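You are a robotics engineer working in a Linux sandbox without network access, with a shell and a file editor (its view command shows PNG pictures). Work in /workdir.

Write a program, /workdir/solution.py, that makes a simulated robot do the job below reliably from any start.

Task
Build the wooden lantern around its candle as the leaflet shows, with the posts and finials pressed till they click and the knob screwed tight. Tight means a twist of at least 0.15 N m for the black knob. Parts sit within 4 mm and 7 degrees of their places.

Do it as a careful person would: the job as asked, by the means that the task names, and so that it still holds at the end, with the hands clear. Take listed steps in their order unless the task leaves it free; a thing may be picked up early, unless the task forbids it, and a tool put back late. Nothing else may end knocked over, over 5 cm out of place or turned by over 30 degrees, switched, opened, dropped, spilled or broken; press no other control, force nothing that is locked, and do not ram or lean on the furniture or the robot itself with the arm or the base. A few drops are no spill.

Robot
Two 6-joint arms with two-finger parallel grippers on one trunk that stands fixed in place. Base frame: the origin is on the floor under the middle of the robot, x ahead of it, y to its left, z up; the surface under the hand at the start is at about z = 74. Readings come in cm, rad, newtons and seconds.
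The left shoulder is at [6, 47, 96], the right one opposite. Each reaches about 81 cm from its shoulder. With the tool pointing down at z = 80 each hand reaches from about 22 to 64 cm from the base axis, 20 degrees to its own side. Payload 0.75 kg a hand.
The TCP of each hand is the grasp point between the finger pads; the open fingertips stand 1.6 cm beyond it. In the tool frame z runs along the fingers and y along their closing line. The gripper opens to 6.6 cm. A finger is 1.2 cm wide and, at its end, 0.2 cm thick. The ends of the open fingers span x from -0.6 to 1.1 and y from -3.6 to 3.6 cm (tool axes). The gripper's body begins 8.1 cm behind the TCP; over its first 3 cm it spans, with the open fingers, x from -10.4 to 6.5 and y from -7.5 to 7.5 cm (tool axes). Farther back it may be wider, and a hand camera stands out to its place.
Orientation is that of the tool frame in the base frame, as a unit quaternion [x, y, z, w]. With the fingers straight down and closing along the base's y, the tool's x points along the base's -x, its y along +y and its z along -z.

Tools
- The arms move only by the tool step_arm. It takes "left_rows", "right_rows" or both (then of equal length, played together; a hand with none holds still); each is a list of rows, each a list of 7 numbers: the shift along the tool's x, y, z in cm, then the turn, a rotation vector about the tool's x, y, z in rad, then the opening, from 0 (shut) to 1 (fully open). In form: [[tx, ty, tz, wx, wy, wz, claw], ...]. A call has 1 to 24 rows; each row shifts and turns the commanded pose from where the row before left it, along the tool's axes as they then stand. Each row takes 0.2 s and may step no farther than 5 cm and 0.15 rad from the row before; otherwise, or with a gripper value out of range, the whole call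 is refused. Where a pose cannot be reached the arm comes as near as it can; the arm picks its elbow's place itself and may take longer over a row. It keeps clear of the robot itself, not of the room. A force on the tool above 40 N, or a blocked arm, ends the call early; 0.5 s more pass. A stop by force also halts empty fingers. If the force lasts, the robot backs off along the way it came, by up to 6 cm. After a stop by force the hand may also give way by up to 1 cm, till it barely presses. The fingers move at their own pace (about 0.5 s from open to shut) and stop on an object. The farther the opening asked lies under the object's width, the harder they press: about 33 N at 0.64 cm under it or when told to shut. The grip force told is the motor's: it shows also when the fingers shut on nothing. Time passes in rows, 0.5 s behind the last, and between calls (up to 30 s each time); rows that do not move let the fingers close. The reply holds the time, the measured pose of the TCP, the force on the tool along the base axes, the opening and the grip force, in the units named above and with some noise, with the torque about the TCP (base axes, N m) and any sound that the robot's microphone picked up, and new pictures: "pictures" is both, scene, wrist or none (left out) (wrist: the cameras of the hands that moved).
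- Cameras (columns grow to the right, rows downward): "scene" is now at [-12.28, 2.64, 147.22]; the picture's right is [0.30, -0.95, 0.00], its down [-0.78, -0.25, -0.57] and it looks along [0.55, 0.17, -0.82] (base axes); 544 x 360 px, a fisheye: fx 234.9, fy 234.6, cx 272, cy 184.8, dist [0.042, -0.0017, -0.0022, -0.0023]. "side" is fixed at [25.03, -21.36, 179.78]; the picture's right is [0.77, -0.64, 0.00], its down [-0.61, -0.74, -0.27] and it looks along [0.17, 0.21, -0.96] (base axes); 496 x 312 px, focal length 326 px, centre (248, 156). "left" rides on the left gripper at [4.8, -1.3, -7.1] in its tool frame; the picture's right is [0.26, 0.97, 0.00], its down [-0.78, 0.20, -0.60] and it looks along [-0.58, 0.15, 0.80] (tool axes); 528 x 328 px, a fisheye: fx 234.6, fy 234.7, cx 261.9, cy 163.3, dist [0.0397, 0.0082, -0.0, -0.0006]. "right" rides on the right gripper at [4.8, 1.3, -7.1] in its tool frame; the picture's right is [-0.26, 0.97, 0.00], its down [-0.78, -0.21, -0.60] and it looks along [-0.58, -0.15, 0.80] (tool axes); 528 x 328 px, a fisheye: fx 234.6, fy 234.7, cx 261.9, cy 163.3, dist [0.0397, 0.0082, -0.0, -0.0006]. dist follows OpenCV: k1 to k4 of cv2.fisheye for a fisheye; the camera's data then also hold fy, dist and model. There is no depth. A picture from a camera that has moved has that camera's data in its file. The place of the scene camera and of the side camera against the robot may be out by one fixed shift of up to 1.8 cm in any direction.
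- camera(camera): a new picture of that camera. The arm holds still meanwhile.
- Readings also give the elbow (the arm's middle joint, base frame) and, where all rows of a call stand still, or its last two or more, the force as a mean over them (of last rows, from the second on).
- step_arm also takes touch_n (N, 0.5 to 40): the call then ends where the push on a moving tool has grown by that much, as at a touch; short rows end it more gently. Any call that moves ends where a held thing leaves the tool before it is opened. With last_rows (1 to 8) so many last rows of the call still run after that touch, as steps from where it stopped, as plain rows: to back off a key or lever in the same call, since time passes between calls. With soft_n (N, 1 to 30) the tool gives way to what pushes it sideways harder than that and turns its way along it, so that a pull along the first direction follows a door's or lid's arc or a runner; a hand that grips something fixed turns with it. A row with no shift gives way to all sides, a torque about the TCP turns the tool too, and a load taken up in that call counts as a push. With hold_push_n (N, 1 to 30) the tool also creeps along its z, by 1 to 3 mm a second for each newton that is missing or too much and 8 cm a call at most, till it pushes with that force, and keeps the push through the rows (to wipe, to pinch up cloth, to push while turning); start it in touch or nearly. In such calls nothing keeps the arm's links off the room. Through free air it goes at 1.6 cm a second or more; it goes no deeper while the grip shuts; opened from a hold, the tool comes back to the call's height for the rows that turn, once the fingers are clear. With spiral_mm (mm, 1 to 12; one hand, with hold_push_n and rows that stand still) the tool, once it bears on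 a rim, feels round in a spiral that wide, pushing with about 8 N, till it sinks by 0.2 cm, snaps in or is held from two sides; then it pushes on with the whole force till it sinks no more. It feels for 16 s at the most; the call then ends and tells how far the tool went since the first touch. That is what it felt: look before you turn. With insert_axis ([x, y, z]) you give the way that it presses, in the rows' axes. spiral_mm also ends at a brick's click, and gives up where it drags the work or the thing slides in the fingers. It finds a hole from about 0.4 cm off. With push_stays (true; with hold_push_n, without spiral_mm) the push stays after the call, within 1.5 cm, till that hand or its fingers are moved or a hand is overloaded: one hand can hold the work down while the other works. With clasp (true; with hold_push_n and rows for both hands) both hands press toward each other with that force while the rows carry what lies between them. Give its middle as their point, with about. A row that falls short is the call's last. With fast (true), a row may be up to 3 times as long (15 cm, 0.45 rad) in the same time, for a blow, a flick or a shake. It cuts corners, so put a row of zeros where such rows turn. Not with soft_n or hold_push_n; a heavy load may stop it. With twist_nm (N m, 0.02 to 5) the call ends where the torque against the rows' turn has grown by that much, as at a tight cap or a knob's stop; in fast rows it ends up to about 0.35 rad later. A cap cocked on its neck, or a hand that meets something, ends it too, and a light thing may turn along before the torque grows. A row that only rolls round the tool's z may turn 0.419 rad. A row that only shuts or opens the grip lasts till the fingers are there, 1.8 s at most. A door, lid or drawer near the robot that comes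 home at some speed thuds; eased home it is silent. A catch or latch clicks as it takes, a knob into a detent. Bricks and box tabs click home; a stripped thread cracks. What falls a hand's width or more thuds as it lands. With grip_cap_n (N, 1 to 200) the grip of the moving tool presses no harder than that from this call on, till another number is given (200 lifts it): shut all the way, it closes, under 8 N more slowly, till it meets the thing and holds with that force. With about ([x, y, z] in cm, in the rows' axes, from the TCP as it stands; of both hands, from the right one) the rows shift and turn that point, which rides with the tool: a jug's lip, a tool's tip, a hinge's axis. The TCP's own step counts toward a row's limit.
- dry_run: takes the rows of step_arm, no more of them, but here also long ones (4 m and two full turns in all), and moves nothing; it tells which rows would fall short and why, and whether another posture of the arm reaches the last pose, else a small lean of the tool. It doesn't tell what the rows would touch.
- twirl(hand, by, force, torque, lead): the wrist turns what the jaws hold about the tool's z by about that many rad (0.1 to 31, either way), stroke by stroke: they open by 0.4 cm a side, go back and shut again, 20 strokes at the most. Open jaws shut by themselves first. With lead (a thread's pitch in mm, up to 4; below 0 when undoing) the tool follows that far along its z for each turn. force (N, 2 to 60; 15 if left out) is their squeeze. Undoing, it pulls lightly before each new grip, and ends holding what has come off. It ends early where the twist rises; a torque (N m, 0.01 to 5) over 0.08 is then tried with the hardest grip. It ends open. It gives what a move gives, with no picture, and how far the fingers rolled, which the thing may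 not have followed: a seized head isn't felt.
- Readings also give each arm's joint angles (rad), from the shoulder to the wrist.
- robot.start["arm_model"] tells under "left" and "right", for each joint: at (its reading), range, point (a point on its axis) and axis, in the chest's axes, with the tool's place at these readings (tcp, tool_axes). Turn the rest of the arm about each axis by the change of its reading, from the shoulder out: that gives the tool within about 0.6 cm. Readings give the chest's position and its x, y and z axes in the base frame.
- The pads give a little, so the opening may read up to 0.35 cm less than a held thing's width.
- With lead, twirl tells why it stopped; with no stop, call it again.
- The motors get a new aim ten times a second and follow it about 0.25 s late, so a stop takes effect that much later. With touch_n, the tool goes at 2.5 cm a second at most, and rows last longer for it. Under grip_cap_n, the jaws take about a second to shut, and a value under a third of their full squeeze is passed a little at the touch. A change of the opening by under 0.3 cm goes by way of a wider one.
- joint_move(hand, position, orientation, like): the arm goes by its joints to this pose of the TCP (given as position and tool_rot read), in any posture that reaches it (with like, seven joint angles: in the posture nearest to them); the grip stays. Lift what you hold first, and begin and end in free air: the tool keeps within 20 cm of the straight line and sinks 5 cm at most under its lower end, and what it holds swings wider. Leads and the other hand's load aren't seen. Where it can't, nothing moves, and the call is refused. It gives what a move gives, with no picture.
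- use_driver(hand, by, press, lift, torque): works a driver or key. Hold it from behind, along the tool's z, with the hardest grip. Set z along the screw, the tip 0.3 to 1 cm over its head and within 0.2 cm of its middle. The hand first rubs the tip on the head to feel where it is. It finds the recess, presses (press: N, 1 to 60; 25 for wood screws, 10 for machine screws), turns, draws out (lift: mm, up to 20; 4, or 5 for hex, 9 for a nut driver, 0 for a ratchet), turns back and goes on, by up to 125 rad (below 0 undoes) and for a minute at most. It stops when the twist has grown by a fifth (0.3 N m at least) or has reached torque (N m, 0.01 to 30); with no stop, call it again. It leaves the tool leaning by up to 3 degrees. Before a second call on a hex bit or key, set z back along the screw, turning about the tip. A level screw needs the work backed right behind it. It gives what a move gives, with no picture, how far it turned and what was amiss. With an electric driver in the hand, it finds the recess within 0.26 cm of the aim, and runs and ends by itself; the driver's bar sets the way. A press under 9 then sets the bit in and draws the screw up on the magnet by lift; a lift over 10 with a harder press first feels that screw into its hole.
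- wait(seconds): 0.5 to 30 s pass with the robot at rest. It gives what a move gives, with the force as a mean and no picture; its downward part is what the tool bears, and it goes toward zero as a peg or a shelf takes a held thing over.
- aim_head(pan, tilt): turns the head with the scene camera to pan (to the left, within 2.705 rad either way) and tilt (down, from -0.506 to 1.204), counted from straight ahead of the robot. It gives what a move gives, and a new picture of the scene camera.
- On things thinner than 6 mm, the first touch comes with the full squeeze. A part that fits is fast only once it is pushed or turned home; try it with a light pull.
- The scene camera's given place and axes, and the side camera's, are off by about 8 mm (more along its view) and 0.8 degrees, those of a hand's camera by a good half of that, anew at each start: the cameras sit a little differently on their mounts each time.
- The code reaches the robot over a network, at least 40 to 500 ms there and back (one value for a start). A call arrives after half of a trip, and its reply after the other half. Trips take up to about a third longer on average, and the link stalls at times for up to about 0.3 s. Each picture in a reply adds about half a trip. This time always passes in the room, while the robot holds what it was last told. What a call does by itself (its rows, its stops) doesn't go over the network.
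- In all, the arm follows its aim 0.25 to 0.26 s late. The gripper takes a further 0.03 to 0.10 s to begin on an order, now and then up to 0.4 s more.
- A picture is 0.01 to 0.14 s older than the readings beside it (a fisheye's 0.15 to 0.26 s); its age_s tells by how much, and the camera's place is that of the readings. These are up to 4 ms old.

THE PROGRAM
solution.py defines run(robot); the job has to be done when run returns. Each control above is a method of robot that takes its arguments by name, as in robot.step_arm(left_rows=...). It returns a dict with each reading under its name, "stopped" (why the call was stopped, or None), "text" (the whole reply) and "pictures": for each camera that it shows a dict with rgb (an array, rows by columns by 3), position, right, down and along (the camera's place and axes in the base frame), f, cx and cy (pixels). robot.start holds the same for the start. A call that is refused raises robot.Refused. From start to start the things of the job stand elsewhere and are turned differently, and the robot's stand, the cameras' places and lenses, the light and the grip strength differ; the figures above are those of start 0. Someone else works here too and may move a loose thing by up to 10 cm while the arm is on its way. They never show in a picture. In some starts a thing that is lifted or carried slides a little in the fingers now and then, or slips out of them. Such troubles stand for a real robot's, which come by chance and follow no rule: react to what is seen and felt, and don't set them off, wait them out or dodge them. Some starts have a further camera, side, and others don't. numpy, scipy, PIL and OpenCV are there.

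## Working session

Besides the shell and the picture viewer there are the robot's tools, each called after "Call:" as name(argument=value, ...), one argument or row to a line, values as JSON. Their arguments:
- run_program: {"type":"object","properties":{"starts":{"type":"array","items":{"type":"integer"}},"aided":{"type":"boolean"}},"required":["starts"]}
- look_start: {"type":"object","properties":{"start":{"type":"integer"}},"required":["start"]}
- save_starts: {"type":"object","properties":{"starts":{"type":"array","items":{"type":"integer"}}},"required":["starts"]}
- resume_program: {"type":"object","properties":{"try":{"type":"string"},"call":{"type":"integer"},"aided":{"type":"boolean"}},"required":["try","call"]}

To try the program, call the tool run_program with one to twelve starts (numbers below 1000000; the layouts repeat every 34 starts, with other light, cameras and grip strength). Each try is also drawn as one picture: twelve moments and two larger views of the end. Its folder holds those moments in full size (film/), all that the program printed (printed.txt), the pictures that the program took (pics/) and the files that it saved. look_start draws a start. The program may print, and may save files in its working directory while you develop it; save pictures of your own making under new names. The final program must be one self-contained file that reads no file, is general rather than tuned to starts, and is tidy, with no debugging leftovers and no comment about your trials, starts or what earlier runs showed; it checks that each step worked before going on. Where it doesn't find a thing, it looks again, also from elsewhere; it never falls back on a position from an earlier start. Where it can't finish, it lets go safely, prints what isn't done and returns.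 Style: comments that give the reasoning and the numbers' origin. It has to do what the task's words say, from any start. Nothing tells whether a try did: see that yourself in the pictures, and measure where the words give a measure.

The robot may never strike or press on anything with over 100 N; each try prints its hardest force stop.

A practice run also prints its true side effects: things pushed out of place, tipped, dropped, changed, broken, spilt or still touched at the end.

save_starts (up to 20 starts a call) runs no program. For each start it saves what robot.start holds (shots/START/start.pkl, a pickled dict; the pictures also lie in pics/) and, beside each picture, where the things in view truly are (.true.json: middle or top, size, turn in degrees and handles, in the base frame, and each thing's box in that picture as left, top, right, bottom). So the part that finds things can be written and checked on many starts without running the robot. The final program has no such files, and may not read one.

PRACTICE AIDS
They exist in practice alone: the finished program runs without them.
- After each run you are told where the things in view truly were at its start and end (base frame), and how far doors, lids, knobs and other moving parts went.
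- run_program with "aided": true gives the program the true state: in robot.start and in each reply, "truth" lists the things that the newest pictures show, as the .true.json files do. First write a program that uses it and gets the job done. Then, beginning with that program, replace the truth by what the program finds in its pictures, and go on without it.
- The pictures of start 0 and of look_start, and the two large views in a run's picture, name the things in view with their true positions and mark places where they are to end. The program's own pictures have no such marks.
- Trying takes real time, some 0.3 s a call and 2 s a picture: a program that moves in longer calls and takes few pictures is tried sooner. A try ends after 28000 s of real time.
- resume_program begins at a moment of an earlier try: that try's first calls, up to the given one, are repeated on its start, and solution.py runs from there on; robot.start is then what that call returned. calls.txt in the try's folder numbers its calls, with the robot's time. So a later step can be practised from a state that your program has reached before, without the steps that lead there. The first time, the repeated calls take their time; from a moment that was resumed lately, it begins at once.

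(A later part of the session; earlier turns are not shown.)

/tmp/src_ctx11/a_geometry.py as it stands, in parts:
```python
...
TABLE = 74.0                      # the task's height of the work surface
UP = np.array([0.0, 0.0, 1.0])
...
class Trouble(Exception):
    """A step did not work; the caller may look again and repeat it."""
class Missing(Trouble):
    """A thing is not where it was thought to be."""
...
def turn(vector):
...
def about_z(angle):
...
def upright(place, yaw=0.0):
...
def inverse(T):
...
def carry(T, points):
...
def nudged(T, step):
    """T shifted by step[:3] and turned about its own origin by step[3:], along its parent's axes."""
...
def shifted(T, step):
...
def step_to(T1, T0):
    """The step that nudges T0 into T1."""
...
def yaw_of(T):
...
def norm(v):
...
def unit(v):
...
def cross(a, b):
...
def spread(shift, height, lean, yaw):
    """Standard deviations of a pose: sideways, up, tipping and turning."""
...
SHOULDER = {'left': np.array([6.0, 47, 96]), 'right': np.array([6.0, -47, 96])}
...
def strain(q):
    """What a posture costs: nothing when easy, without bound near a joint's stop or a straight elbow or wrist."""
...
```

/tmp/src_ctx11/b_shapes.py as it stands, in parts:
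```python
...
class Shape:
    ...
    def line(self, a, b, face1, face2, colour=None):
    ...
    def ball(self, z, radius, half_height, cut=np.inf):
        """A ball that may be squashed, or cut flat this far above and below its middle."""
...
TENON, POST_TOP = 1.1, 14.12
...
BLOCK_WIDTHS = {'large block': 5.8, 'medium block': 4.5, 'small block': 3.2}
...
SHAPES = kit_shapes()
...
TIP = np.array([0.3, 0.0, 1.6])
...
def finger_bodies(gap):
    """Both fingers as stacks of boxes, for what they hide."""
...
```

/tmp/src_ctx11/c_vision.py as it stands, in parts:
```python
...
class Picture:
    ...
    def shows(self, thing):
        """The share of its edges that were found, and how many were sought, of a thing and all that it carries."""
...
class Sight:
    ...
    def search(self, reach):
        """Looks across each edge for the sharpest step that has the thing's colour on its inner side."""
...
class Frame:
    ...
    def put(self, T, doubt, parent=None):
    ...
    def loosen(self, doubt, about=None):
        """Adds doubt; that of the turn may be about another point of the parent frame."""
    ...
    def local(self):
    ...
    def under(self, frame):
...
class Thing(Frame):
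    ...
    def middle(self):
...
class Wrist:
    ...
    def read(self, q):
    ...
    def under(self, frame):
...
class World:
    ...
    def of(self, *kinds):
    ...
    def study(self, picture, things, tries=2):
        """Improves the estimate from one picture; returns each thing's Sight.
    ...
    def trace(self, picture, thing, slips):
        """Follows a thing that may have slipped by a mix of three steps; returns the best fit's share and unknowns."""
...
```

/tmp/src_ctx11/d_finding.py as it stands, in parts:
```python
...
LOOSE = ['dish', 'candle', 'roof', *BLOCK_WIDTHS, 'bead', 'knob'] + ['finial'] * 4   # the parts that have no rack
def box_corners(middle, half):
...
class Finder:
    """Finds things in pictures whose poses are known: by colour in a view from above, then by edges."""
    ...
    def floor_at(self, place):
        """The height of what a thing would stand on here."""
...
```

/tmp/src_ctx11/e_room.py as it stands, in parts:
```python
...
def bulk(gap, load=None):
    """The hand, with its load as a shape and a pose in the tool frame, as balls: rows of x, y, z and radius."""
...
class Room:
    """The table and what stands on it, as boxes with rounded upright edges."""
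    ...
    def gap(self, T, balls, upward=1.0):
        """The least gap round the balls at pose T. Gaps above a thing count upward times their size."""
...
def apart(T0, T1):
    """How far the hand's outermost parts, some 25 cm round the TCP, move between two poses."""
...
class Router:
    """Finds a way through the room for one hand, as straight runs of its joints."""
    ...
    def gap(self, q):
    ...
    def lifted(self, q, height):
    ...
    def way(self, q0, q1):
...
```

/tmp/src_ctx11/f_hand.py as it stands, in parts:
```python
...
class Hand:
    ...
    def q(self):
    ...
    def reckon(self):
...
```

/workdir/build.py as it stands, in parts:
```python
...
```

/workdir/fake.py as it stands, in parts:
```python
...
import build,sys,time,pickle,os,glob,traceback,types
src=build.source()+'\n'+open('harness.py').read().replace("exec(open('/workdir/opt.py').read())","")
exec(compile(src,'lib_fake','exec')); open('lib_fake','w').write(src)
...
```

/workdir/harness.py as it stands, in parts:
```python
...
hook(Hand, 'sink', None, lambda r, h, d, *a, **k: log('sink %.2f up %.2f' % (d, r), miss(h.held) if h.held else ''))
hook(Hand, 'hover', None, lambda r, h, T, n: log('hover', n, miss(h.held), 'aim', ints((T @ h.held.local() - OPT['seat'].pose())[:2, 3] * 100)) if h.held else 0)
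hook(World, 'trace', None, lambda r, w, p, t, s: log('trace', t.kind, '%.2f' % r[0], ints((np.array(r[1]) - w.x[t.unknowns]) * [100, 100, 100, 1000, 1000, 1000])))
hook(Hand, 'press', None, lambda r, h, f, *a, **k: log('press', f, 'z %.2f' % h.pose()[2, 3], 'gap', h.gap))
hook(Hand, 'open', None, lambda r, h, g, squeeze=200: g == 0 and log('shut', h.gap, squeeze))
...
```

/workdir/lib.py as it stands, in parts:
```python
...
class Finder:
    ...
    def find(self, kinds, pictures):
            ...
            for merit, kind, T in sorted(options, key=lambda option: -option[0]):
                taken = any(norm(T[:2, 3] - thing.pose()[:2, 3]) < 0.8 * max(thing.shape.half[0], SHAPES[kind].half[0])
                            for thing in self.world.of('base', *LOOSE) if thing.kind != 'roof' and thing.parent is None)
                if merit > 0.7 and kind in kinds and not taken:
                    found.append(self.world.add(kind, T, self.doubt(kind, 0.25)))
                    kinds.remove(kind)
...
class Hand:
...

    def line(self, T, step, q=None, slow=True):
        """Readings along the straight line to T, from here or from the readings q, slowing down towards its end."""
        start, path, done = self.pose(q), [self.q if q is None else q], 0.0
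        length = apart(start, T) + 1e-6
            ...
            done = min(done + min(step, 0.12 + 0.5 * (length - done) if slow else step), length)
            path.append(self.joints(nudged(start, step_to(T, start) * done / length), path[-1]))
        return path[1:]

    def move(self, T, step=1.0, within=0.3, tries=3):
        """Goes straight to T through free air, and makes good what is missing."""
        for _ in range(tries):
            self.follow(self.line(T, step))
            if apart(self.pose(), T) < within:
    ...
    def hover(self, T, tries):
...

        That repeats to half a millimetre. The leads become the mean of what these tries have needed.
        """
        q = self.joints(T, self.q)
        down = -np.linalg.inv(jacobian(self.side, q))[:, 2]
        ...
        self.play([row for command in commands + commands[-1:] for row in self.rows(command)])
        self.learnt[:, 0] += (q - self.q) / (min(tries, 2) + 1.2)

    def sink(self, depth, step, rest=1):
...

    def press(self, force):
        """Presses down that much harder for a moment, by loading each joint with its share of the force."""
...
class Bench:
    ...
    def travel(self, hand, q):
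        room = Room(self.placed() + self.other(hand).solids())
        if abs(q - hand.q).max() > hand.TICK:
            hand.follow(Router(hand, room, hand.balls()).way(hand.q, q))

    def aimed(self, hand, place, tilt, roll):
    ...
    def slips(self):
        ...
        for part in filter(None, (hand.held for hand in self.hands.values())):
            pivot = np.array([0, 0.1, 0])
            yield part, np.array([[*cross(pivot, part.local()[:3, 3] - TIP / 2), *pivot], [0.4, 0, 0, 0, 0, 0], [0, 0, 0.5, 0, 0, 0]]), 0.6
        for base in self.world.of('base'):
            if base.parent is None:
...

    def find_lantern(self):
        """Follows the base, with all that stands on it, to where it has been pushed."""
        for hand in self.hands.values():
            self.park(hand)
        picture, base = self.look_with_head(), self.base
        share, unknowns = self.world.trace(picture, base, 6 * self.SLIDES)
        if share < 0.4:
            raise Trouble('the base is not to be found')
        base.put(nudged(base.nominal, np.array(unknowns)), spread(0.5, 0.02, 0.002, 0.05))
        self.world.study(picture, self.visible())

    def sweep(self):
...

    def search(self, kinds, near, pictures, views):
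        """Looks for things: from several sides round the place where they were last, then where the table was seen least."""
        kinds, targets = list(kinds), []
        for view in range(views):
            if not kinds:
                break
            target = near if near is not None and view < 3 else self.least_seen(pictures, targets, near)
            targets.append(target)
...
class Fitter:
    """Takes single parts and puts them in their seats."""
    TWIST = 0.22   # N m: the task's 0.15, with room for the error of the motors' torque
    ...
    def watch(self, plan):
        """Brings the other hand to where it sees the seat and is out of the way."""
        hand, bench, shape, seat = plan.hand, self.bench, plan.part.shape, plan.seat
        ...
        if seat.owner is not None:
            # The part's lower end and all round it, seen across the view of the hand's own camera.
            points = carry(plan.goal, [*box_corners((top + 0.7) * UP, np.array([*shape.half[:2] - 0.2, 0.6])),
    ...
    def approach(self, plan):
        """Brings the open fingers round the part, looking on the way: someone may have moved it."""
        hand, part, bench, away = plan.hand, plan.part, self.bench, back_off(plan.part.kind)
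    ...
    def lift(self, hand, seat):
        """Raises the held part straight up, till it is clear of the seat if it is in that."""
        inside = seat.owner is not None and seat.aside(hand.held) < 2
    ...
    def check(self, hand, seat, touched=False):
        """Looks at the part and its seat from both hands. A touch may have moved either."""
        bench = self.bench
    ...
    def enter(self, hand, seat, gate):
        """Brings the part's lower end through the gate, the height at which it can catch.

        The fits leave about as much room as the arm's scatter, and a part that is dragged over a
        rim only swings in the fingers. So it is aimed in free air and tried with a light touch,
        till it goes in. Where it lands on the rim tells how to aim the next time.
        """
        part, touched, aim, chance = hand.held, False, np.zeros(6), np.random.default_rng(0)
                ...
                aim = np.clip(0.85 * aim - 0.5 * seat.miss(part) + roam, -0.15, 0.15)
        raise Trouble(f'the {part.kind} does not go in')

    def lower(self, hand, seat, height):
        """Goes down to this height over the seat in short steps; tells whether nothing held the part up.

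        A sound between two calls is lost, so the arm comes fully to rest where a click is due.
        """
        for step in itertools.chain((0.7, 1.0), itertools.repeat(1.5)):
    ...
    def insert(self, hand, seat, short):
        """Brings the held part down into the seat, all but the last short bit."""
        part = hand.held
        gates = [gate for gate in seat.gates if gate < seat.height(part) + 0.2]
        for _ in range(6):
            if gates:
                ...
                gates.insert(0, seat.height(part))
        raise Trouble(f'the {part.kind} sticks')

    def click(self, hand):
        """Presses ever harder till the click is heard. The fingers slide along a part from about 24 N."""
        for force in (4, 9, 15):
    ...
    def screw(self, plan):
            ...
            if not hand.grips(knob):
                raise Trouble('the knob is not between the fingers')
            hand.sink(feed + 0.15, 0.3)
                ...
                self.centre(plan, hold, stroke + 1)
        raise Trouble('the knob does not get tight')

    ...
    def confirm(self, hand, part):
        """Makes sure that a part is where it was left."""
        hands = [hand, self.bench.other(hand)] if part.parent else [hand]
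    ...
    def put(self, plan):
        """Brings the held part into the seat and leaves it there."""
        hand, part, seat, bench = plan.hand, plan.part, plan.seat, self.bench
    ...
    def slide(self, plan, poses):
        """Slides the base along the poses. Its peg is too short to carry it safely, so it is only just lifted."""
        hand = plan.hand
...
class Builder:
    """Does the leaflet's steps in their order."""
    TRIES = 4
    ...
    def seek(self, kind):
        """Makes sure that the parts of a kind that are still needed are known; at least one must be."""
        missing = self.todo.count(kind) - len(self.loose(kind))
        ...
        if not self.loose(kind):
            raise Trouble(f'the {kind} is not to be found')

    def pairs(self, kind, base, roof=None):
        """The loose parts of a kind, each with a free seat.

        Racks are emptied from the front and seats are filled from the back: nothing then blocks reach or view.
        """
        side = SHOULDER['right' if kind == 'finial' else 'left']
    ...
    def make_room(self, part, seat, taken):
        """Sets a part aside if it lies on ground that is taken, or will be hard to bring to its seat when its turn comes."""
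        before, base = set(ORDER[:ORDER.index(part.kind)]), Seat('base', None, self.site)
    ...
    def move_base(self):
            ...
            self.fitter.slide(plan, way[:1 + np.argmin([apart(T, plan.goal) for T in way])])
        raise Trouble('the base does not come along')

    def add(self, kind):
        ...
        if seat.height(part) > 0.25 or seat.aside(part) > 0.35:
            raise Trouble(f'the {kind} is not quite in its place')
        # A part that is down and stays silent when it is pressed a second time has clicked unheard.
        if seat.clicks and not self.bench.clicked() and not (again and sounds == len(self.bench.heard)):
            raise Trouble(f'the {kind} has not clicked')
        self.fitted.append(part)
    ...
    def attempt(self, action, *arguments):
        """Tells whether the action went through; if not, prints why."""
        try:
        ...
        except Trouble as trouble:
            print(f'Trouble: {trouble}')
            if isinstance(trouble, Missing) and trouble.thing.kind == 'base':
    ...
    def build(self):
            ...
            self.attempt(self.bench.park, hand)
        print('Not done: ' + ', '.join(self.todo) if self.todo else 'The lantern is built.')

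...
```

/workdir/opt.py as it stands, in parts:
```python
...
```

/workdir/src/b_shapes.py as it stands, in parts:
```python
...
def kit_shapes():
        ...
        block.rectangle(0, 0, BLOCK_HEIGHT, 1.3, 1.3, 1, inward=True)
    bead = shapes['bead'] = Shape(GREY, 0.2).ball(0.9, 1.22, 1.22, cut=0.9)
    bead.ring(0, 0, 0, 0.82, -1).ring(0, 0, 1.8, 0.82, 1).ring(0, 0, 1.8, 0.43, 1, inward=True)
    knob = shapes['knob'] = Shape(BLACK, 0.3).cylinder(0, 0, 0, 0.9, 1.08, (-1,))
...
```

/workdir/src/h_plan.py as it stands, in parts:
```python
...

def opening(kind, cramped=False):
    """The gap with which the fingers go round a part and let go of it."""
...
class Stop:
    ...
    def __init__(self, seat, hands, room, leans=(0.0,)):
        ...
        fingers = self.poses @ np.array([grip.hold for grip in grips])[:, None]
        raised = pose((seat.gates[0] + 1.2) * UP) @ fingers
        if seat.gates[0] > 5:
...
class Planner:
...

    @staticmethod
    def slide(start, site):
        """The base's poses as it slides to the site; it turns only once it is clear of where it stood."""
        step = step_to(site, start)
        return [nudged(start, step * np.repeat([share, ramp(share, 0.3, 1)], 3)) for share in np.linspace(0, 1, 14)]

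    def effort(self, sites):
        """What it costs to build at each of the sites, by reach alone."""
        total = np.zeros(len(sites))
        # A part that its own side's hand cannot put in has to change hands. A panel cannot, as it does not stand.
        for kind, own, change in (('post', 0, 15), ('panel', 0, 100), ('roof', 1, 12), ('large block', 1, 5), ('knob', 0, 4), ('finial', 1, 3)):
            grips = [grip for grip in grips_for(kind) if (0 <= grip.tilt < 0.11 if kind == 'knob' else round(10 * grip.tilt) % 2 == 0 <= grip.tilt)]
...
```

```bash
cd /workdir; (SRC=/tmp/src_pl PROG=pl_old.py nohup sh pall.sh > /tmp/pall.txt 2>&1 &); export OMP_NUM_THREADS=1 OPENBLAS_NUM_THREADS=1; python - <<'E'
from sub import sub
# ---- hand
sub('f','''    def line(self, T, step, q=None, slow=True):
        """Readings along the straight line to T, from here or from the readings q, slowing down towards its end."""
''','''    def line(self, T, step, q=None, slow=True, needed=1.0):
        """Readings along the straight line to T, from here or from the readings q, slowing down towards its end.

        Beyond the share of it that is needed, the line ends where the arm's reach does.
        """
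''')
sub('f','''            path.append(self.joints(nudged(start, step_to(T, start) * done / length), path[-1]))
        return path[1:]''','''            try:
                path.append(self.joints(nudged(start, step_to(T, start) * done / length), path[-1]))
            except Trouble:
                if done <= needed * length:
                    raise
                break
        return path[1:]''')
sub('f','''        That repeats to half a millimetre. The leads become the mean of what these tries have needed.
''','''        That repeats to half a millimetre. The leads become the mean of what these tries have needed.
        Tells whether the way was free: in free air the hand ends at most half a centimetre high.
''')
sub('f','''        self.learnt[:, 0] += (q - self.q) / (min(tries, 2) + 1.2)
''','''        free = (self.pose() - T)[2, 3] < 0.55
        self.learnt[:, 0] += free * (q - self.q) / (min(tries, 2) + 1.2)
        return free
''')
sub('f','''    def press(self, force):''','''    def wiggle(self, radius):
        """Circles twice round where the last move was meant to end; returns how far the hand is still held up."""
        T = self.pose(self.meant)
        ring = [self.joints(shifted(T, radius * about_z(angle)[0]), self.meant) for angle in np.arange(6) * np.pi / 3]
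        self.follow(2 * ring + [self.meant], False, self.meant)
        return (self.pose() - T)[2, 3]

    def press(self, force):''')
# ---- bench
sub('g','''        room = Room(self.placed() + self.other(hand).solids())
        if abs(q - hand.q).max() > hand.TICK:
            hand.follow(Router(hand, room, hand.balls()).way(hand.q, q))
''','''        room, balls = Room(self.placed() + self.other(hand).solids()), hand.balls()
        if room.gap(hand.pose(q), balls) < min(room.gap(hand.pose(), balls), 0) - 0.4:
            raise Trouble(f'the {hand.side} hand has no room there')
        if abs(q - hand.q).max() > hand.TICK:
            hand.follow(Router(hand, room, balls).way(hand.q, q))
        self.open_wide(hand)

    def open_wide(self, hand):
        """Clears the view of an empty hand's camera, if the fingers have room."""
        if not hand.held and hand.claw < 1:
            room = Room(self.placed())
            if room.gap(hand.pose(), bulk(hand.OPEN)) >= min(room.gap(hand.pose(), hand.balls()), 0.3):
                hand.open(hand.OPEN)
''')
sub('g','''    def find_lantern(self):
        """Follows the base, with all that stands on it, to where it has been pushed."""
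        for hand in self.hands.values():
            self.park(hand)
        picture, base = self.look_with_head(), self.base
        share, unknowns = self.world.trace(picture, base, 6 * self.SLIDES)
        if share < 0.4:
            raise Trouble('the base is not to be found')
        base.put(nudged(base.nominal, np.array(unknowns)), spread(0.5, 0.02, 0.002, 0.05))
        self.world.study(picture, self.visible())
''','''    def find_again(self, thing):
        """Follows the base or a tray, with all that it carries, to where it has been pushed; tells how far that is."""
        for hand in self.hands.values():
            self.park(hand)
        picture, before = self.look_with_head(), thing.pose()
        share, unknowns = self.world.trace(picture, thing, 6 * self.SLIDES)
        if share < 0.4:
            raise Trouble(f'the {thing.kind} is not to be found')
        thing.put(nudged(thing.nominal, np.array(unknowns)), spread(0.5, 0.02, 0.002, 0.05))
        self.world.study(picture, self.visible())
        return apart(thing.pose(), before)
''')
sub('g','''    def search(self, kinds, near, pictures, views):
        """Looks for things: from several sides round the place where they were last, then where the table was seen least."""
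        kinds, targets = list(kinds), []
        for view in range(views):
            if not kinds:
                break
''','''    def search(self, kinds, near, pictures, views, wanted=LOOSE):
        """Looks for things till the wanted ones among them are found.

        It looks from several sides round a place where they were last, then where the table was seen least.
        """
        kinds, targets = list(kinds), []
        for view in range(views):
            if not set(kinds) & set(wanted):
                break
''')
# ---- finder
sub('d','''                taken = any(norm(T[:2, 3] - thing.pose()[:2, 3]) < 0.8 * max(thing.shape.half[0], SHAPES[kind].half[0])
                            for thing in self.world.of('base', *LOOSE) if thing.kind != 'roof' and thing.parent is None)
                if merit > 0.7 and kind in kinds and not taken:
''','''                taken = any(self.clash(kind, T, thing) for thing in self.world.of('base', *LOOSE) if thing.parent is None)
                if merit > 0.7 and kind in kinds and not taken:
''')
sub('d','''    @staticmethod
    def doubt(kind, shift):''','''    @staticmethod
    def clash(kind, T, thing):
        """Whether a find lies where a known thing does. A block that is partly under the roof cannot be told by its size."""
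        shape = SHAPES[kind]
        if thing.kind == 'roof':
            corners = carry(inverse(thing.pose()) @ T, box_corners(shape.middle, shape.half))
            return kind in BLOCK_WIDTHS and abs(corners[:, :2]).max(1).min() < thing.shape.half[0] - 0.5
        return norm(T[:2, 3] - thing.pose()[:2, 3]) < 0.8 * max(thing.shape.half[0], shape.half[0])

    @staticmethod
    def doubt(kind, shift):''')
# ---- plan
sub('h','''def opening(kind, cramped=False):''','''def headroom(kind):
    """How high a part is carried over a rim. Only a post is long enough to slide far down in the fingers and still be held."""
    return 2.4 if kind == 'post' else 1.2


def opening(kind, cramped=False):''')
sub('h','raised = pose((seat.gates[0] + 1.2) * UP) @ fingers','raised = pose((seat.gates[0] + headroom(seat.kind)) * UP) @ fingers')
sub('b','.ball(0.9, 1.22, 1.22, cut=0.9)','.ball(0.9, 1.24, 1.24, cut=0.9)')
sub('b','bead.ring(0, 0, 0, 0.82, -1).ring(0, 0, 1.8, 0.82, 1).ring(0, 0, 1.8, 0.43, 1, inward=True)','bead.ring(0, 0, 0, 0.835, -1).ring(0, 0, 1.8, 0.835, 1).ring(0, 0, 1.8, 0.44, 1, inward=True)')
E
```

```text
(no output)
```

```bash
cd /workdir; cat > src/i_job.py <<'E'


# ---------------------------------------------------------------- building

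class Fitter:
    """Takes single parts and puts them in their seats."""
    TWIST = 0.18   # N m as the motors read it: the task's 0.15, and 0.03 for the last joint's own friction
    PITCH = 0.125   # of the screw
    FREE_TURN = 32   # rad; the knob's thread is some 0.8 cm or 40 rad long

    def __init__(self, bench):
        self.bench, self.world = bench, bench.world
        self.errand = None   # the plan at work, and where its part was taken

    def watch(self, plan):
        """Brings the other hand to where it sees the seat and is out of the way."""
        hand, bench, shape, seat = plan.hand, self.bench, plan.part.shape, plan.seat
        watcher, put, top = bench.other(hand), plan.goal @ plan.hold, seat.gates[0]
        poses = [shifted(put, height * UP) for height in (0, top + 1, top + 5)]
        poses += [T @ pose(-back * UP) for T in (put, plan.grasp()) for back in (0, 9)]
        poses += [put @ spin for spin in turns(8) if seat.screwed]
        solids = [hand.solids(hand.posture(T)) for T in poses]
        keep_off = sum(solids, hand.solids() + [(shape, shifted(plan.goal, height * UP)) for height in (0, top + 3)])
        if seat.owner is not None:
            # The part's lower end and all round it, seen across the view of the hand's own camera.
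            points = carry(plan.goal, [*box_corners((top + 0.7) * UP, np.array([*shape.half[:2] - 0.2, 0.6])),
                                       *box_corners(top * UP, np.array([*shape.half[:2] + 0.7, 2.5]))])
            screens = solids[1][::2] + [(finger_bodies(GRIPS[seat.kind][2]), shifted(put, top * UP))]
            screens += [(part.shape, part.pose()) for part in self.world.things if part.under(bench.base)]
            with contextlib.suppress(Trouble):   # the hand's own camera can do without it
                return bench.travel(watcher, bench.viewpoint(watcher, points, 0.55, keep_off, screens, along=put[:3, 1]))
        if Router(watcher, Room(keep_off), watcher.balls()).gap(watcher.q) < 4:
            bench.park(watcher)

    def sees(self, hand, part):
        sight = self.bench.look(hand).sights[part]
        return sight.share > 0.35 or sight.worth.sum() < 8

    def stand_off(self, plan):
        """Brings the hand as far behind its grasp as reach and room allow: the camera then has the best view."""
        hand, bench, away = plan.hand, self.bench, back_off(plan.part.kind)
        room, best = Room(bench.placed([plan.part]) + bench.other(hand).solids()), None
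        for back in np.linspace(away, 11, 5):
            T = plan.grasp() @ pose(-back * UP)
            if not np.isfinite(strain(hand.posture(T))) or room.gap(T, bulk(hand.OPEN)) < 0.7:
                break
            best = T
        if best is None:
            best = plan.grasp() @ pose(-away * UP)
            hand.open(plan.openings[0])
        bench.travel(hand, hand.joints(best))

    def approach(self, plan):
        """Brings the open fingers round the part, looking on the way: someone may have moved it."""
        hand, part = plan.hand, plan.part
        self.stand_off(plan)
        part.loosen(self.bench.finder.doubt(part.kind, 0.1 if part.parent else 0.2))
        if not self.sees(hand, part):
            raise Missing(part)
        hand.open(hand.OPEN if plan.lean[1, 2] else plan.openings[0])
        hand.move(plan.grasp() @ pose(-(back_off(part.kind) - 1) * UP), step=1.6, tries=1)
        if not self.sees(hand, part):
            raise Missing(part)
        for _ in range(3):
            hand.move(plan.grasp(), step=0.8, tries=1)
            self.bench.look(hand)
            if (abs(step_to(inverse(plan.grasp()) @ hand.pose(), pose())[:3]) < [0.15, 0.15, 0.12]).all():
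                return

    def take(self, plan):
        hand, part = plan.hand, plan.part
        self.approach(plan)
        before = inverse(hand.pose()) @ part.pose() @ plan.lean
        self.bench.heard.clear()
        hand.open(0)
        if not hand.grips(part):
            print(f'The fingers closed to {hand.gap} cm on the {part.kind}.')
            raise Missing(part)
        # The pads centre the part between them and turn it flat against them.
        grip = carry(before, GRIPS[part.kind][0] * UP)
        square = turn(cross(before[:3, :3] @ plan.hold[:3, 1], np.array([0.0, 1, 0])))
        part.put(pose(grip * [1, 0, 1], square) @ pose(-grip) @ before, np.zeros(6), hand.fingers)
        part.loosen([0.06, 0.03, 0.06, 0.006, 0.015, 0.01], about=grip)
        hand.held = part

    def lift(self, hand, seat):
        """Raises the held part straight up, till it is clear of the seat if it is in that."""
        part = hand.held
        depth = max(seat.gates[0] - seat.height(part), 0) if seat.owner is not None and seat.aside(part) < 2 else 0
        clear = shifted(hand.pose(), max(depth + headroom(part.kind) + 0.2, 2.5) * UP)
        hand.follow(hand.line(clear, 0.5, needed=0.7), free=False)
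        self.bench.look(hand)

    def jolt(self, hand):
        """A touch may have moved the part in the fingers, or the base on the table."""
        hand.held.loosen([0.04, 0.02, 0.06, 0.008, 0.02, 0.008], about=TIP / 2)
        self.bench.base.loosen(spread(0.15, 0.002, 0.0002, 0.015))

    def check(self, hand, seat, touched=False):
        """Looks at the part and its seat from both hands."""
        bench = self.bench
        if touched:
            self.jolt(hand)
        shares, worths = np.transpose([bench.look(either).shows(bench.base) for either in (hand, bench.other(hand))])
        if seat.owner.kind != 'rack' and worths.max() > 30 and shares[worths > 30].max() < 0.3:
            raise Missing(bench.base)

    def snapped(self, seat):
        return seat.clicks and self.bench.clicked()

    def feel(self, hand, seat):
        """Finds how far a post has slid down in the fingers, by a touch beside its hole; its long edges do not show that."""
        part, gate = hand.held, seat.gates[0]
        beside = 0.55 * unit((seat.pose() - seat.owner.pose())[:3, 3] * [1, 1, 0])
        hand.hover(shifted(seat.over(part, gate + 1.7), beside) @ inverse(part.local()), 0)
        for _ in range(4):
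            before = seat.height(part)
            held_up = hand.sink(0.7, 0.25)
            if before - seat.height(part) < 0.4:
                break
        slid = seat.height(part) - gate
        hand.sink(-held_up - 0.6, 0.4)
        if slid > 0.2:
            part.nominal = shifted(part.nominal, -slid * hand.pose()[2, :3])
        self.jolt(hand)

    def enter(self, hand, seat, gate):
        """Brings the part's lower end through the gate, the height at which it can catch.

        The fits leave about as much room as the arm's scatter, and a part that is dragged over a
        rim only swings in the fingers. So it is aimed in free air and tried with a light touch,
        till it goes in. Where it lands on the rim tells how to aim the next time.
        """
        part, touched, blocked, aim, chance = hand.held, False, 0, np.zeros(6), np.random.default_rng(0)
        depth = 0.5 if part.kind == 'panel' else min(0.35, gate)   # the posts' grooves are flared for 0.2 cm
        for tries in range(30):
            free = hand.hover(nudged(seat.over(part, gate + (0.2 if tries else 0.3)), aim) @ inverse(part.local()), tries)
            blocked += not free
            if self.snapped(seat):
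                return
            if blocked > 2:
                break
            if free and seat.aside(part, aim) > 0.15 and tries % 3 < 2 and not touched:
                continue
            if not free:
                part.loosen([0.2, 0.02, 0.3, 0.008, 0.04, 0.008], about=TIP / 2)
            self.check(hand, seat, touched or not free)
            touched = free and seat.aside(part, aim) < min(0.08 + 0.01 * tries, 0.2)
            if touched:
                held_up = hand.sink(seat.height(part) - gate + depth - (hand.pose() - hand.pose(hand.meant))[2, 3], 0.15)
                if held_up > 0.3 * depth and part.kind == 'panel':   # shaken, it slides down the flare
                    held_up = hand.wiggle(0.18)
                if held_up > 0.3 * depth:
                    self.check(hand, seat, touched)
                if seat.height(part) < gate - 0.5 * depth or self.snapped(seat) or seat.screwed and seat.aside(part) < 0.12:
                    return
                # A part that catches though it looks right is seen wrongly by a little; the aim then roams.
                roam = chance.normal(0, min(0.008 * tries, 0.07), 6) * [1, 1, 0, 0, 0, 0.1]
                aim = np.clip(0.85 * aim - 0.5 * seat.miss(part) + roam, -0.15, 0.15)
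        raise Trouble(f'the {part.kind} does not go in')

    def lower(self, hand, seat, height):
        """Goes down to this height over the seat in short steps; tells whether nothing held the part up.

        A sound between two calls is lost, so the arm comes fully to rest where a click is due.
        """
        for step in itertools.chain((0.7, 1.0), itertools.repeat(1.5)):
            left = seat.height(hand.held) - height - (hand.pose() - hand.pose(hand.meant))[2, 3]
            if hand.sink(np.clip(left, 0.01, step), 0.3, 5 if seat.clicks else 1) > 0.65:
                return False
            if left < step or self.snapped(seat):
                return True

    def insert(self, hand, seat, short):
        """Brings the held part down into the seat, all but the last short bit.

        Once it is well past the last place where it could catch, its own weight would do the rest.
        """
        part = hand.held
        gates = [gate for gate in seat.gates if gate < seat.height(part) + 0.2]
        slack = 0.5 if seat.clicks or short else min(seat.gates[-1] / 2, 0.6)
        for _ in range(6):
            if gates:
                self.enter(hand, seat, gates.pop(0))
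            clear = self.snapped(seat) or self.lower(hand, seat, gates[0] + 0.3 if gates else -0.45 if seat.clicks else short - 0.2)
            if self.snapped(seat) or seat.clicks and seat.height(part) < 0.4 and self.click(hand):
                return
            self.check(hand, seat, touched=True)
            height = seat.height(part)
            if height < short + slack:
                return
            gates = [gate for gate in seat.gates if gate < height + 0.5]
            if not clear and not (gates and gates[0] > height - 0.3):
                gates.insert(0, height)
        raise Trouble(f'the {part.kind} sticks')

    def click(self, hand):
        """Presses ever harder till the click is heard. The fingers slide along a part from about 24 N."""
        for force in (4, 9, 15):
            if not self.bench.clicked():
                hand.press(force)
        return self.bench.clicked()

    def screw(self, plan):
        """Turns the knob down its thread and tight.

        A stroke moves the last joint alone, so that the lantern is not dragged about; a tilted tool
        takes short strokes. Fingers that slip round the knob walk off it, so it is turned in one
        go only while it is surely far from the thread's end.
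        """
        hand, knob, seat = plan.hand, plan.part, plan.seat
        free, height = 0, seat.height(knob)
        if not seat.has(knob):
            self.enter(hand, seat, seat.gates[0])
            free, height = self.FREE_TURN, seat.gates[0]
        first, last = np.clip(hand.q[5], -1.7, 1.7) + np.array([-0.9, 0.9]) if plan.grip.tilt else (-2.6, 2.6)
        axes = hand.pose(np.append(hand.joints(seat.over(knob, 0) @ plan.hold, hand.q)[:5], first))[:3, :3]
        hold = pose(GRIPS['knob'][0] * UP - axes @ ((TIP[2] - GRIPS['knob'][1]) * UP), axes)
        self.leave(plan, height)
        for stroke in range(int(80 / (last - first))):
            angle, tight = last - hand.q[5], False
            free -= angle
            gently = free < 0 or seat.height(knob) < 0.25
            if stroke:
                hand.open(0, squeeze=200 if gently else 12)
                if not hand.grips(knob):
                    raise Trouble('the knob is not between the fingers')
            if stroke or gently:
                hand.sink(0.45 if gently else 0.27, 0.3)
            if gently:
                tight = self.tighten(hand, last)
            else:
                hand.roll(last, free=False)
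            self.release(plan, 0 if tight else max(seat.height(knob) - self.PITCH * angle / (2 * np.pi), 0))
            if tight:
                return
            hand.roll(first)
            self.centre(plan, hold, stroke)
        raise Trouble('the knob does not get tight')

    def centre(self, plan, hold, stroke):
        """Brings the open fingers round the knob on its screw, to about a millimetre."""
        hand, knob, seat = plan.hand, plan.part, plan.seat
        for tries in range(4):
            hand.hover(shifted(hold, seat.over(knob, seat.height(knob))[:3, 3]), stroke + tries)
            if tries == 0:
                self.check(hand, seat)
            if norm((shifted(hold, knob.pose()[:3, 3]) - hand.pose())[:3, 3] * [1, 1, 0.4]) < 0.09 + 0.02 * tries:
                return

    def tighten(self, hand, last):
        """Turns the knob bit by bit up to the last joint's reading last; tells whether it has got tight.

        The thread ends abruptly, and the full grip then slips at about 0.3 N m. A running thread
        reads up to 0.1 N m, and each reading scatters by 0.03, so four in a row are taken.
        """
        twists = []
        while hand.meant[5] < last + 0.3 * bool(twists) - 0.05 and len(twists) < 7:
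            hand.roll(hand.meant[5] + 0.05 if twists else min(hand.meant[5] + 0.4, last), free=False)
            twists = twists + [hand.twist] if hand.twist > 0.12 else []
            if len(twists) > 3 and np.mean(twists[-4:]) > self.TWIST + 0.03 * (len(twists) < 7):
                return True
        return False

    def leave(self, plan, height):
        """From now on the part belongs to the seat's owner or to the table."""
        part, seat, bench = plan.part, plan.seat, self.bench
        plan.hand.held = None
        if seat.owner is None:
            T = part.pose()
            part.put(upright([*T[:2, 3], seat.pose()[2, 3]], yaw_of(T)), bench.finder.doubt(part.kind, 0.2))
        else:
            part.put(inverse(seat.owner.pose()) @ seat.over(part, height), spread(0.04, 0.1, 0.006, 0.02), seat.owner)
            bench.base.loosen(spread(0.15, 0.002, 0.0002, 0.05 if seat.screwed else 0.015))

    def release(self, plan, height=0.0):
        plan.hand.open(plan.openings[1])
        self.leave(plan, height)

    def withdraw(self, plan):
        hand = plan.hand
        hand.follow(hand.line(hand.pose() @ pose(-back_off(plan.part.kind) * UP), 1.0, needed=0.6))
        self.bench.open_wide(hand)

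    def confirm(self, hand, part):
        """Makes sure that a part is where it was left."""
        hands = [hand, self.bench.other(hand)] if part.parent else [hand]
        for _ in range(2):
            sights = [self.bench.look(either).sights[part] for either in hands]
            if max(sight.share for sight in sights) > 0.45 or sum(sight.worth.sum() for sight in sights) < 8:
                return
            part.loosen(spread(0.3, 0.4 if part.parent else 0, 0.03, 0.1))
        raise Missing(part)

    def put(self, plan):
        """Brings the held part into the seat and leaves it there."""
        hand, part, seat, bench = plan.hand, plan.part, plan.seat, self.bench
        carried = not seat.has(part)
        if carried:
            over = shifted(plan.goal, (seat.gates[0] + headroom(part.kind)) * UP)
            bench.travel(hand, hand.joints(over @ inverse(part.local())))
            part.loosen([0.1, 0.02, 0.1, 0.004, 0.03, 0.006], about=TIP / 2)
        if seat.owner is None:
            bench.look(hand)
            hand.move(seat.over(part, 0.6) @ inverse(part.local()), step=0.6)
            self.lower(hand, seat, -0.2)
        else:
            self.check(hand, seat)
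            if carried and part.kind == 'post':
                self.feel(hand, seat)
            if seat.screwed:
                self.screw(plan)
            else:
                self.insert(hand, seat, plan.grip.short)
        self.release(plan)
        self.withdraw(plan)
        if not self.snapped(seat):
            self.confirm(hand, part)

    def begin(self, plan):
        """Takes the part; returns the place that it is taken from."""
        part = plan.part
        self.watch(plan)
        racked = part.parent is not None and part.parent.kind == 'rack'
        origin = Seat(part.kind, part.parent, part.local(), [TENON]) if racked else Seat(part.kind, None, part.pose())
        self.errand = plan, plan.seat if plan.seat.has(part) else origin
        self.take(plan)
        return self.errand[1]

    def transfer(self, plan):
        origin = self.begin(plan)
        if origin is not plan.seat:
            self.lift(plan.hand, origin)
        self.put(plan)
        self.errand = None

    def slide(self, plan, poses):
        """Slides the base along the poses. Its peg is too short to carry it safely, so it is only just lifted."""
        hand = plan.hand
        self.begin(plan)
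        path = [hand.q]
        for T in poses:
            path += hand.line(shifted(T, 0.3 * UP) @ inverse(plan.part.local()), 1.0, path[-1], slow=False)
        hand.follow(path[1:], free=False)
        self.lower(hand, plan.seat, -0.1)
        self.release(plan)
        self.withdraw(plan)
        self.confirm(hand, plan.part)
        self.errand = None

    def put_back(self, plan, origin):
        self.lift(plan.hand, origin if origin.aside(plan.part) < 2 else plan.seat)
        plan.hand.reckon()
        plan.seat, plan.goal = origin, origin.pose() if origin.owner is None else origin.over(plan.part, 0)
        plan.openings = plan.openings[:1] * 2
        self.put(plan)

    def set_down(self, plan, origin):
        """Lets go where the hand is, once the part rests on something.

        A part that has slipped out over its seat or its slot has most likely dropped into that.
        """
        hand, part = plan.hand, plan.part
        if hand.grips(part) and not self.snapped(plan.seat) and part.kind != 'base':
            with contextlib.suppress(Trouble):
                while hand.sink(1.0, 0.4) < 0.6:
                    pass
        below = part.pose()[:3, 3] * [1, 1, 0]
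        floor = Seat(part.kind, None, pose(below + (TABLE if part.kind == 'base' else self.bench.finder.floor_at(below)) * UP))
        plan.seat = next((seat for seat in (plan.seat, origin) if seat.owner is not None and seat.aside(part) < 0.7), floor)
        self.release(plan, plan.seat.gates[0] * plan.seat.screwed)

    def recover(self, patient):
        """After a trouble, leaves the hand open and in free air. With patience, what it holds goes back to where it was."""
        plan, origin = self.errand
        hand, part = plan.hand, plan.part
        held = hand.held is part
        if held and patient and hand.grips(part) and part.kind != 'base' and not self.snapped(plan.seat):
            self.put_back(plan, origin)
            held = False
        else:
            if held:
                self.set_down(plan, origin)
            hand.open(max(plan.openings[0], hand.gap))
            if carry(inverse(hand.pose()), part.middle())[2] < part.shape.radius + 3:
                self.withdraw(plan)
            hand.reckon()
        self.errand = None
        if held and not self.snapped(plan.seat):
            self.confirm(hand, part)


class Builder:
    """Does the leaflet's steps in their order."""
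    TRIES = 6

    def __init__(self, robot):
        self.bench = Bench(robot)
        self.world, self.planner, self.fitter = self.bench.world, Planner(self.bench), Fitter(self.bench)
        self.todo = ['survey', 'base'] + ORDER
        self.fitted, self.site = [], None
        self.astray = []   # things that were not where they were thought to be
        self.clues = {}   # for a kind that is missing, the place to look at first

    def loose(self, *kinds):
        return [thing for thing in self.world.of(*kinds) if thing not in self.fitted]

    def unknown(self):
        return [kind for kind in dict.fromkeys(LOOSE) for _ in range(self.todo.count(kind) - len(self.loose(kind)))]

    def catch_up(self):
        """Looks for all that has gone astray, so that nothing unknown lies in the way of the next move."""
        bench = self.bench
        while self.astray:
            thing = self.astray[0]
            if thing.kind == 'base':
                bench.find_again(thing)
            elif thing.kind in LOOSE:
                self.world.things.remove(thing)
                self.clues[thing.kind] = thing.middle()
            # A post or a panel has only its rack to stand in; it may have moved with that.
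            elif thing.parent is None or bench.find_again(thing.root()) < 0.5 and thing.lost:
                self.world.things.remove(thing)
            thing.lost = True
            self.astray.pop(0)
        while self.clues:
            kind, place = self.clues.popitem()
            bench.search(self.unknown(), np.array([*place[:2], TABLE + 1]), [], 6, [kind])

    def seek(self, kind):
        """Makes sure that the parts of a kind that are still needed are known; at least one must be."""
        pictures = []
        self.bench.search(self.unknown(), None, pictures, 4 if self.loose(kind) else 10, [kind])
        if kind in LOOSE and not self.loose(kind):   # it may have been taken for another part of its colour
            for part in self.loose(*(other for other in LOOSE if Finder.LOOKS[other][0] == Finder.LOOKS[kind][0])):
                self.world.things.remove(part)
                self.clues[part.kind] = part.middle()
            self.catch_up()
        if not self.loose(kind):
            raise Trouble(f'the {kind} is not to be found')

    def pairs(self, kind, base, roof=None):
        """The loose parts of a kind, each with a free seat.

        Racks are emptied from the front and seats are filled from the back: nothing then blocks reach or view.
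        """
        side = SHOULDER['right' if kind == 'finial' else 'left']
        seats = [seat for seat in seats_for(kind, base, roof) if not any(seat.has(part) for part in self.fitted if part.kind == kind)]
        begun = [(part, seat) for part in self.loose(kind) for seat in seats if seat.has(part)]
        return begun or list(zip(sorted(self.loose(kind), key=lambda part: norm(part.pose()[:3, 3] - SHOULDER['left'])),
                                 sorted(seats, key=lambda seat: -norm(seat.pose()[:3, 3] - side))))

    def carry_out(self, plan):
        if plan.part.kind == 'roof':   # it may have hidden something
            self.clues.update({kind: plan.part.middle() for kind in self.unknown()})
        self.fitter.transfer(plan)

    def make_room(self, part, seat, taken):
        """Sets a part aside if it lies on ground that is taken, or will be hard to bring to its seat when its turn comes."""
        before, base = set(ORDER[:ORDER.index(part.kind)]), Seat('base', None, self.site)
        lantern = [(SHAPES[kind], seat.pose()) for kind in sorted(before) for seat in seats_for(kind, base)] + [(SHAPES['base'], self.site)]
        for _ in range(3):
            plan = self.planner.plan(part, seat, self.bench.placed([part, *self.world.of('base', *before)]) + lantern, taken)
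            if plan is None:
                return
            self.carry_out(plan)

    def move_base(self):
        base, cleared = self.bench.base, []
        self.site = self.planner.site(base)
        site, way = Seat('base', None, self.site), self.planner.slide(base.pose(), self.site)
        taken = Room([(base.shape, T) for T in way])
        while pairs := [pair for kind in dict.fromkeys(LOOSE) for pair in self.pairs(kind, site) if pair[0] not in cleared]:
            # Tall things go first, and what lies in the way before what only has to change hands.
            part, seat = min(pairs, key=lambda pair: (self.planner.clear_of(pair[0].kind, pair[0].pose(), taken), -pair[0].shape.height))
            self.make_room(part, seat, taken)
            self.catch_up()
            cleared.append(part)
        for _ in range(3):
            if apart(base.pose(), self.site) < 2:
                return
            way = self.planner.slide(base.pose(), self.site)
            plan = self.planner.plan(base, site, via=[(0, T) for T in way[2:-2]])
            self.fitter.slide(plan, way[:1 + np.argmin([apart(T, plan.goal) for T in way])])
        raise Trouble('the base does not come along')

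    def add(self, kind):
        if not self.fitted and apart(self.bench.base.pose(), self.site) > 3:
            self.move_base()
        self.seek(kind)
        part, seat = self.pairs(kind, self.bench.base, next((part for part in self.fitted if part.kind == 'roof'), None))[0]
        again = seat.has(part)
        for _ in range(0 if again and self.fitter.snapped(seat) else 4):
            plan = self.planner.plan(part, seat)
            self.carry_out(plan)
            if plan.seat is seat:
                break
        if seat.height(part) > 0.4 or seat.aside(part) > 0.4:   # the task's 4 mm
            raise Trouble(f'the {kind} is not quite in its place')
        # A part that is down and stays silent when it is pressed a second time has clicked unheard.
        if seat.clicks and not self.bench.clicked() and not (again and not self.bench.heard):
            raise Trouble(f'the {kind} has not clicked')
        self.bench.heard.clear()
        self.fitted.append(part)

    def step(self, name):
        self.catch_up()
        if name == 'survey':
            self.bench.survey()
        elif name == 'base':
            self.move_base()
        else:
            self.add(name)

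    def attempt(self, action, *arguments):
        """Tells whether the action went through; if not, prints why."""
        try:
            action(*arguments)
            return True
        except Trouble as trouble:
            print(f'Trouble: {trouble}')
            if isinstance(trouble, Missing) and trouble.thing not in self.astray:
                self.astray.append(trouble.thing)
            return False

    def build(self):
        failures = 0
        while self.todo and failures < self.TRIES:
            failures += 1
            if self.attempt(self.step, self.todo[0]):
                self.todo, failures = self.todo[1:], 0
            for patient in (True, True, False, False):
                if self.fitter.errand:
                    self.attempt(self.fitter.recover, patient)
        for hand in self.bench.hands.values():
            self.attempt(self.bench.park, hand)
        print('Not done: ' + ', '.join(self.todo) if self.todo else 'The lantern is built.')


def run(robot):
    Builder(robot).build()
E
cat /tmp/pall.txt
```

```text
(no output)
```

```bash
cd /workdir; export OMP_NUM_THREADS=1 OPENBLAS_NUM_THREADS=1; python - <<'E'
from sub import sub
sub('i','''    def sees(self, hand, part):
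        sight = self.bench.look(hand).sights[part]
        return sight.share > 0.35 or sight.worth.sum() < 8
''','''    def expect(self, hand, part):
        """Makes sure that a part is still there; one that is in the lantern can only have moved with that."""
        thing = self.bench.base if part.under(self.bench.base) else part
        share, worth = self.bench.look(hand).shows(thing)
        if share < 0.35 and worth > 8:
            raise Missing(thing)
''')
sub('i','''        if not self.sees(hand, part):
            raise Missing(part)
''','''        self.expect(hand, part)
''',2)
sub('i','''        if not self.snapped(seat):
            self.confirm(hand, part)

    def begin''','''        if carried and not self.snapped(seat):
            self.confirm(hand, part)

    def begin''')
sub('i','''        self.release(plan, plan.seat.gates[0] * plan.seat.screwed)
''','''        self.release(plan, np.clip(plan.seat.height(part), 0, plan.seat.gates[0]) * plan.seat.screwed)
''')
sub('i','''        held = hand.held is part
        if held and patient and hand.grips(part) and part.kind != 'base' and not self.snapped(plan.seat):
            self.put_back(plan, origin)
            held = False
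        else:
            if held:
                self.set_down(plan, origin)
            hand.open(max(plan.openings[0], hand.gap))
            if carry(inverse(hand.pose()), part.middle())[2] < part.shape.radius + 3:
                self.withdraw(plan)
            hand.reckon()
        self.errand = None
        if held and not self.snapped(plan.seat):
            self.confirm(hand, part)
''','''        held, home = hand.held is part, self.snapped(plan.seat)
        if held and patient and hand.grips(part) and not (home or part.kind == 'base' or origin is plan.seat):
            self.put_back(plan, origin)
            self.errand = None
            return
        if held:
            self.set_down(plan, origin)
        hand.open(max(plan.openings[0], hand.gap))
        if norm(hand.pose()[:3, 3] - part.middle()) < part.shape.radius + 4:
            with contextlib.suppress(Trouble):
                self.withdraw(plan)
        hand.reckon()
        self.errand = None
        if held and not home:
            self.confirm(hand, part)
''')
sub('i','''        plan.seat, plan.goal = origin, origin.pose() if origin.owner is None else origin.over(plan.part, 0)
''','''        plan.seat, plan.goal = origin, origin.pose()
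''')
sub('i','''        self.astray = []   # things that were not where they were thought to be
''','''        self.astray, self.doubted = [], []   # things that are not where they were thought to be, and those that once were not
''')
sub('i','''            if thing.kind == 'base':
                bench.find_again(thing)
            elif thing.kind in LOOSE:
                self.world.things.remove(thing)
                self.clues[thing.kind] = thing.middle()
            # A post or a panel has only its rack to stand in; it may have moved with that.
            elif thing.parent is None or bench.find_again(thing.root()) < 0.5 and thing.lost:
                self.world.things.remove(thing)
            thing.lost = True
            self.astray.pop(0)
        while self.clues:
            kind, place = self.clues.popitem()
            bench.search(self.unknown(), np.array([*place[:2], TABLE + 1]), [], 6, [kind])
''','''            if thing.kind == 'base':
                bench.find_again(thing)
            elif thing.kind in LOOSE:
                self.world.things.remove(thing)
                self.look_round(thing.kind, thing.middle())
                if thing.parent is not None and thing.kind in self.unknown():   # the fingers will tell if it is in its seat
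                    self.world.things.append(thing)
            elif thing.parent is None or thing in self.doubted:
                self.world.things.remove(thing)
            elif not thing.under(bench.base):   # it may have moved with its rack's tray
                bench.find_again(thing.parent.parent)
            self.doubted.append(self.astray.pop(0))
        while self.clues:
            self.look_round(*self.clues.popitem())

    def look_round(self, kind, place):
        self.bench.search(self.unknown(), np.array([*place[:2], TABLE + 1]), [], 6, [kind])
''')
sub('i','''        pictures = []
        self.bench.search(self.unknown(), None, pictures, 4 if self.loose(kind) else 10, [kind])
        if kind in LOOSE and not self.loose(kind):   # it may have been taken for another part of its colour
''','''        self.bench.search(self.unknown(), None, [], 4 if self.loose(kind) else 10, [kind])
        if kind in LOOSE and not self.loose(kind):
            # It may have been moved to a place that was well seen at first, or been taken for another part of its colour.
            self.bench.surveyed = 0
''')
sub('i','''        except Trouble as trouble:
            print(f'Trouble: {trouble}')
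''','''        except (Trouble, np.linalg.LinAlgError) as trouble:
            print(f'Trouble: {trouble}')
''')
sub('g','''with all that it carries, to where it has been pushed; tells how far that is."""''','''with all that it carries, to where it has been pushed."""''')
sub('g','''        picture, before = self.look_with_head(), thing.pose()
''','''        picture = self.look_with_head()
''')
sub('g','''        return apart(thing.pose(), before)
''','')
sub('g','''            pivot = np.array([0, 0.1, 0])
            yield part, np.array([[*cross(pivot, part.local()[:3, 3] - TIP / 2), *pivot], [0.4, 0, 0, 0, 0, 0], [0, 0, 0.5, 0, 0, 0]]), 0.6
''','''            across, along, lever = np.array([0.0, 1, 0]), part.local()[:3, 2], part.local()[:3, 3] - TIP / 2
            aside = cross(across, along)
            swing, rock = (np.append(cross(axis, lever), axis) for axis in (0.1 * across, 0.03 * aside))
            # Pictures hardly show how far a post has slid along itself; that is left to the touch.
            yield part, np.array([swing, np.pad(0.4 * aside, (0, 3)), rock if part.kind == 'post' else np.pad(0.5 * along, (0, 3))]), 0.6
''')
s=open('harness.py').read()
s=s.replace("hook(Hand, 'press'","hook(Hand, 'wiggle', None, lambda r, h, *a: log('wiggle up %.2f' % r, miss(h.held)))\nhook(Fitter, 'feel', lambda f, h, s: OPT.update(nom=h.held.nominal), lambda r, f, h, s: log('felt', (h.held.nominal - OPT['nom'])[:3, 3]))\nhook(Bench, 'find_again', None, lambda r, b, t: log('again', t.kind, t.pose()[:3, 3], yaw_of(t.pose())))\nhook(Hand, 'press'")
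s=s.replace("log('hover', n, miss(h.held),","log('hover' + '!' * (not r), n, miss(h.held),")
open('harness.py','w').write(s)
E
cat /tmp/pall.txt; grep -n "head" runs/022_start7[0-9]/log.txt | cut -c1-50 | tr '\n' ' '; ps aux | grep -c pl_old
```

```text
runs/022_start70/log.txt:239:[339 686s] head runs/022_start70/log.txt:624:[790 1537s] head runs/022_start70/log.txt:858:[1017 1916s] head runs/022_start71/log.txt:223:[326 730s] head runs/022_start72/log.txt:427:[492 1074s] head runs/022_start72/log.txt:745:[884 1821s] head runs/022_start72/log.txt:755:[904 1870s] head runs/022_start72/log.txt:765:[922 1908s] head runs/022_start72/log.txt:775:[940 1944s] head runs/022_start73/log.txt:651:[761 1987s] head runs/022_start74/log.txt:227:[325 754s] head runs/022_start74/log.txt:696:[882 2262s] head runs/022_start75/log.txt:816:[702 2025s]    ! aim_ runs/022_start75/log.txt:817:[702 2025s] head runs/022_start76/log.txt:202:[310 623s] head runs/022_start76/log.txt:492:[665 1293s] head runs/022_start77/log.txt:212:[310 622s] head runs/022_start77/log.txt:567:[732 1355s] head runs/022_start78/log.txt:221:[332 685s] head runs/022_start78/log.txt:558:[734 1344s] head runs/022_start79/log.txt:221:[336 662s] head runs/022_start79/log.txt:521:[709 1316s] head runs/022_start79/log.txt:526:[718 1348s] head 4
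```

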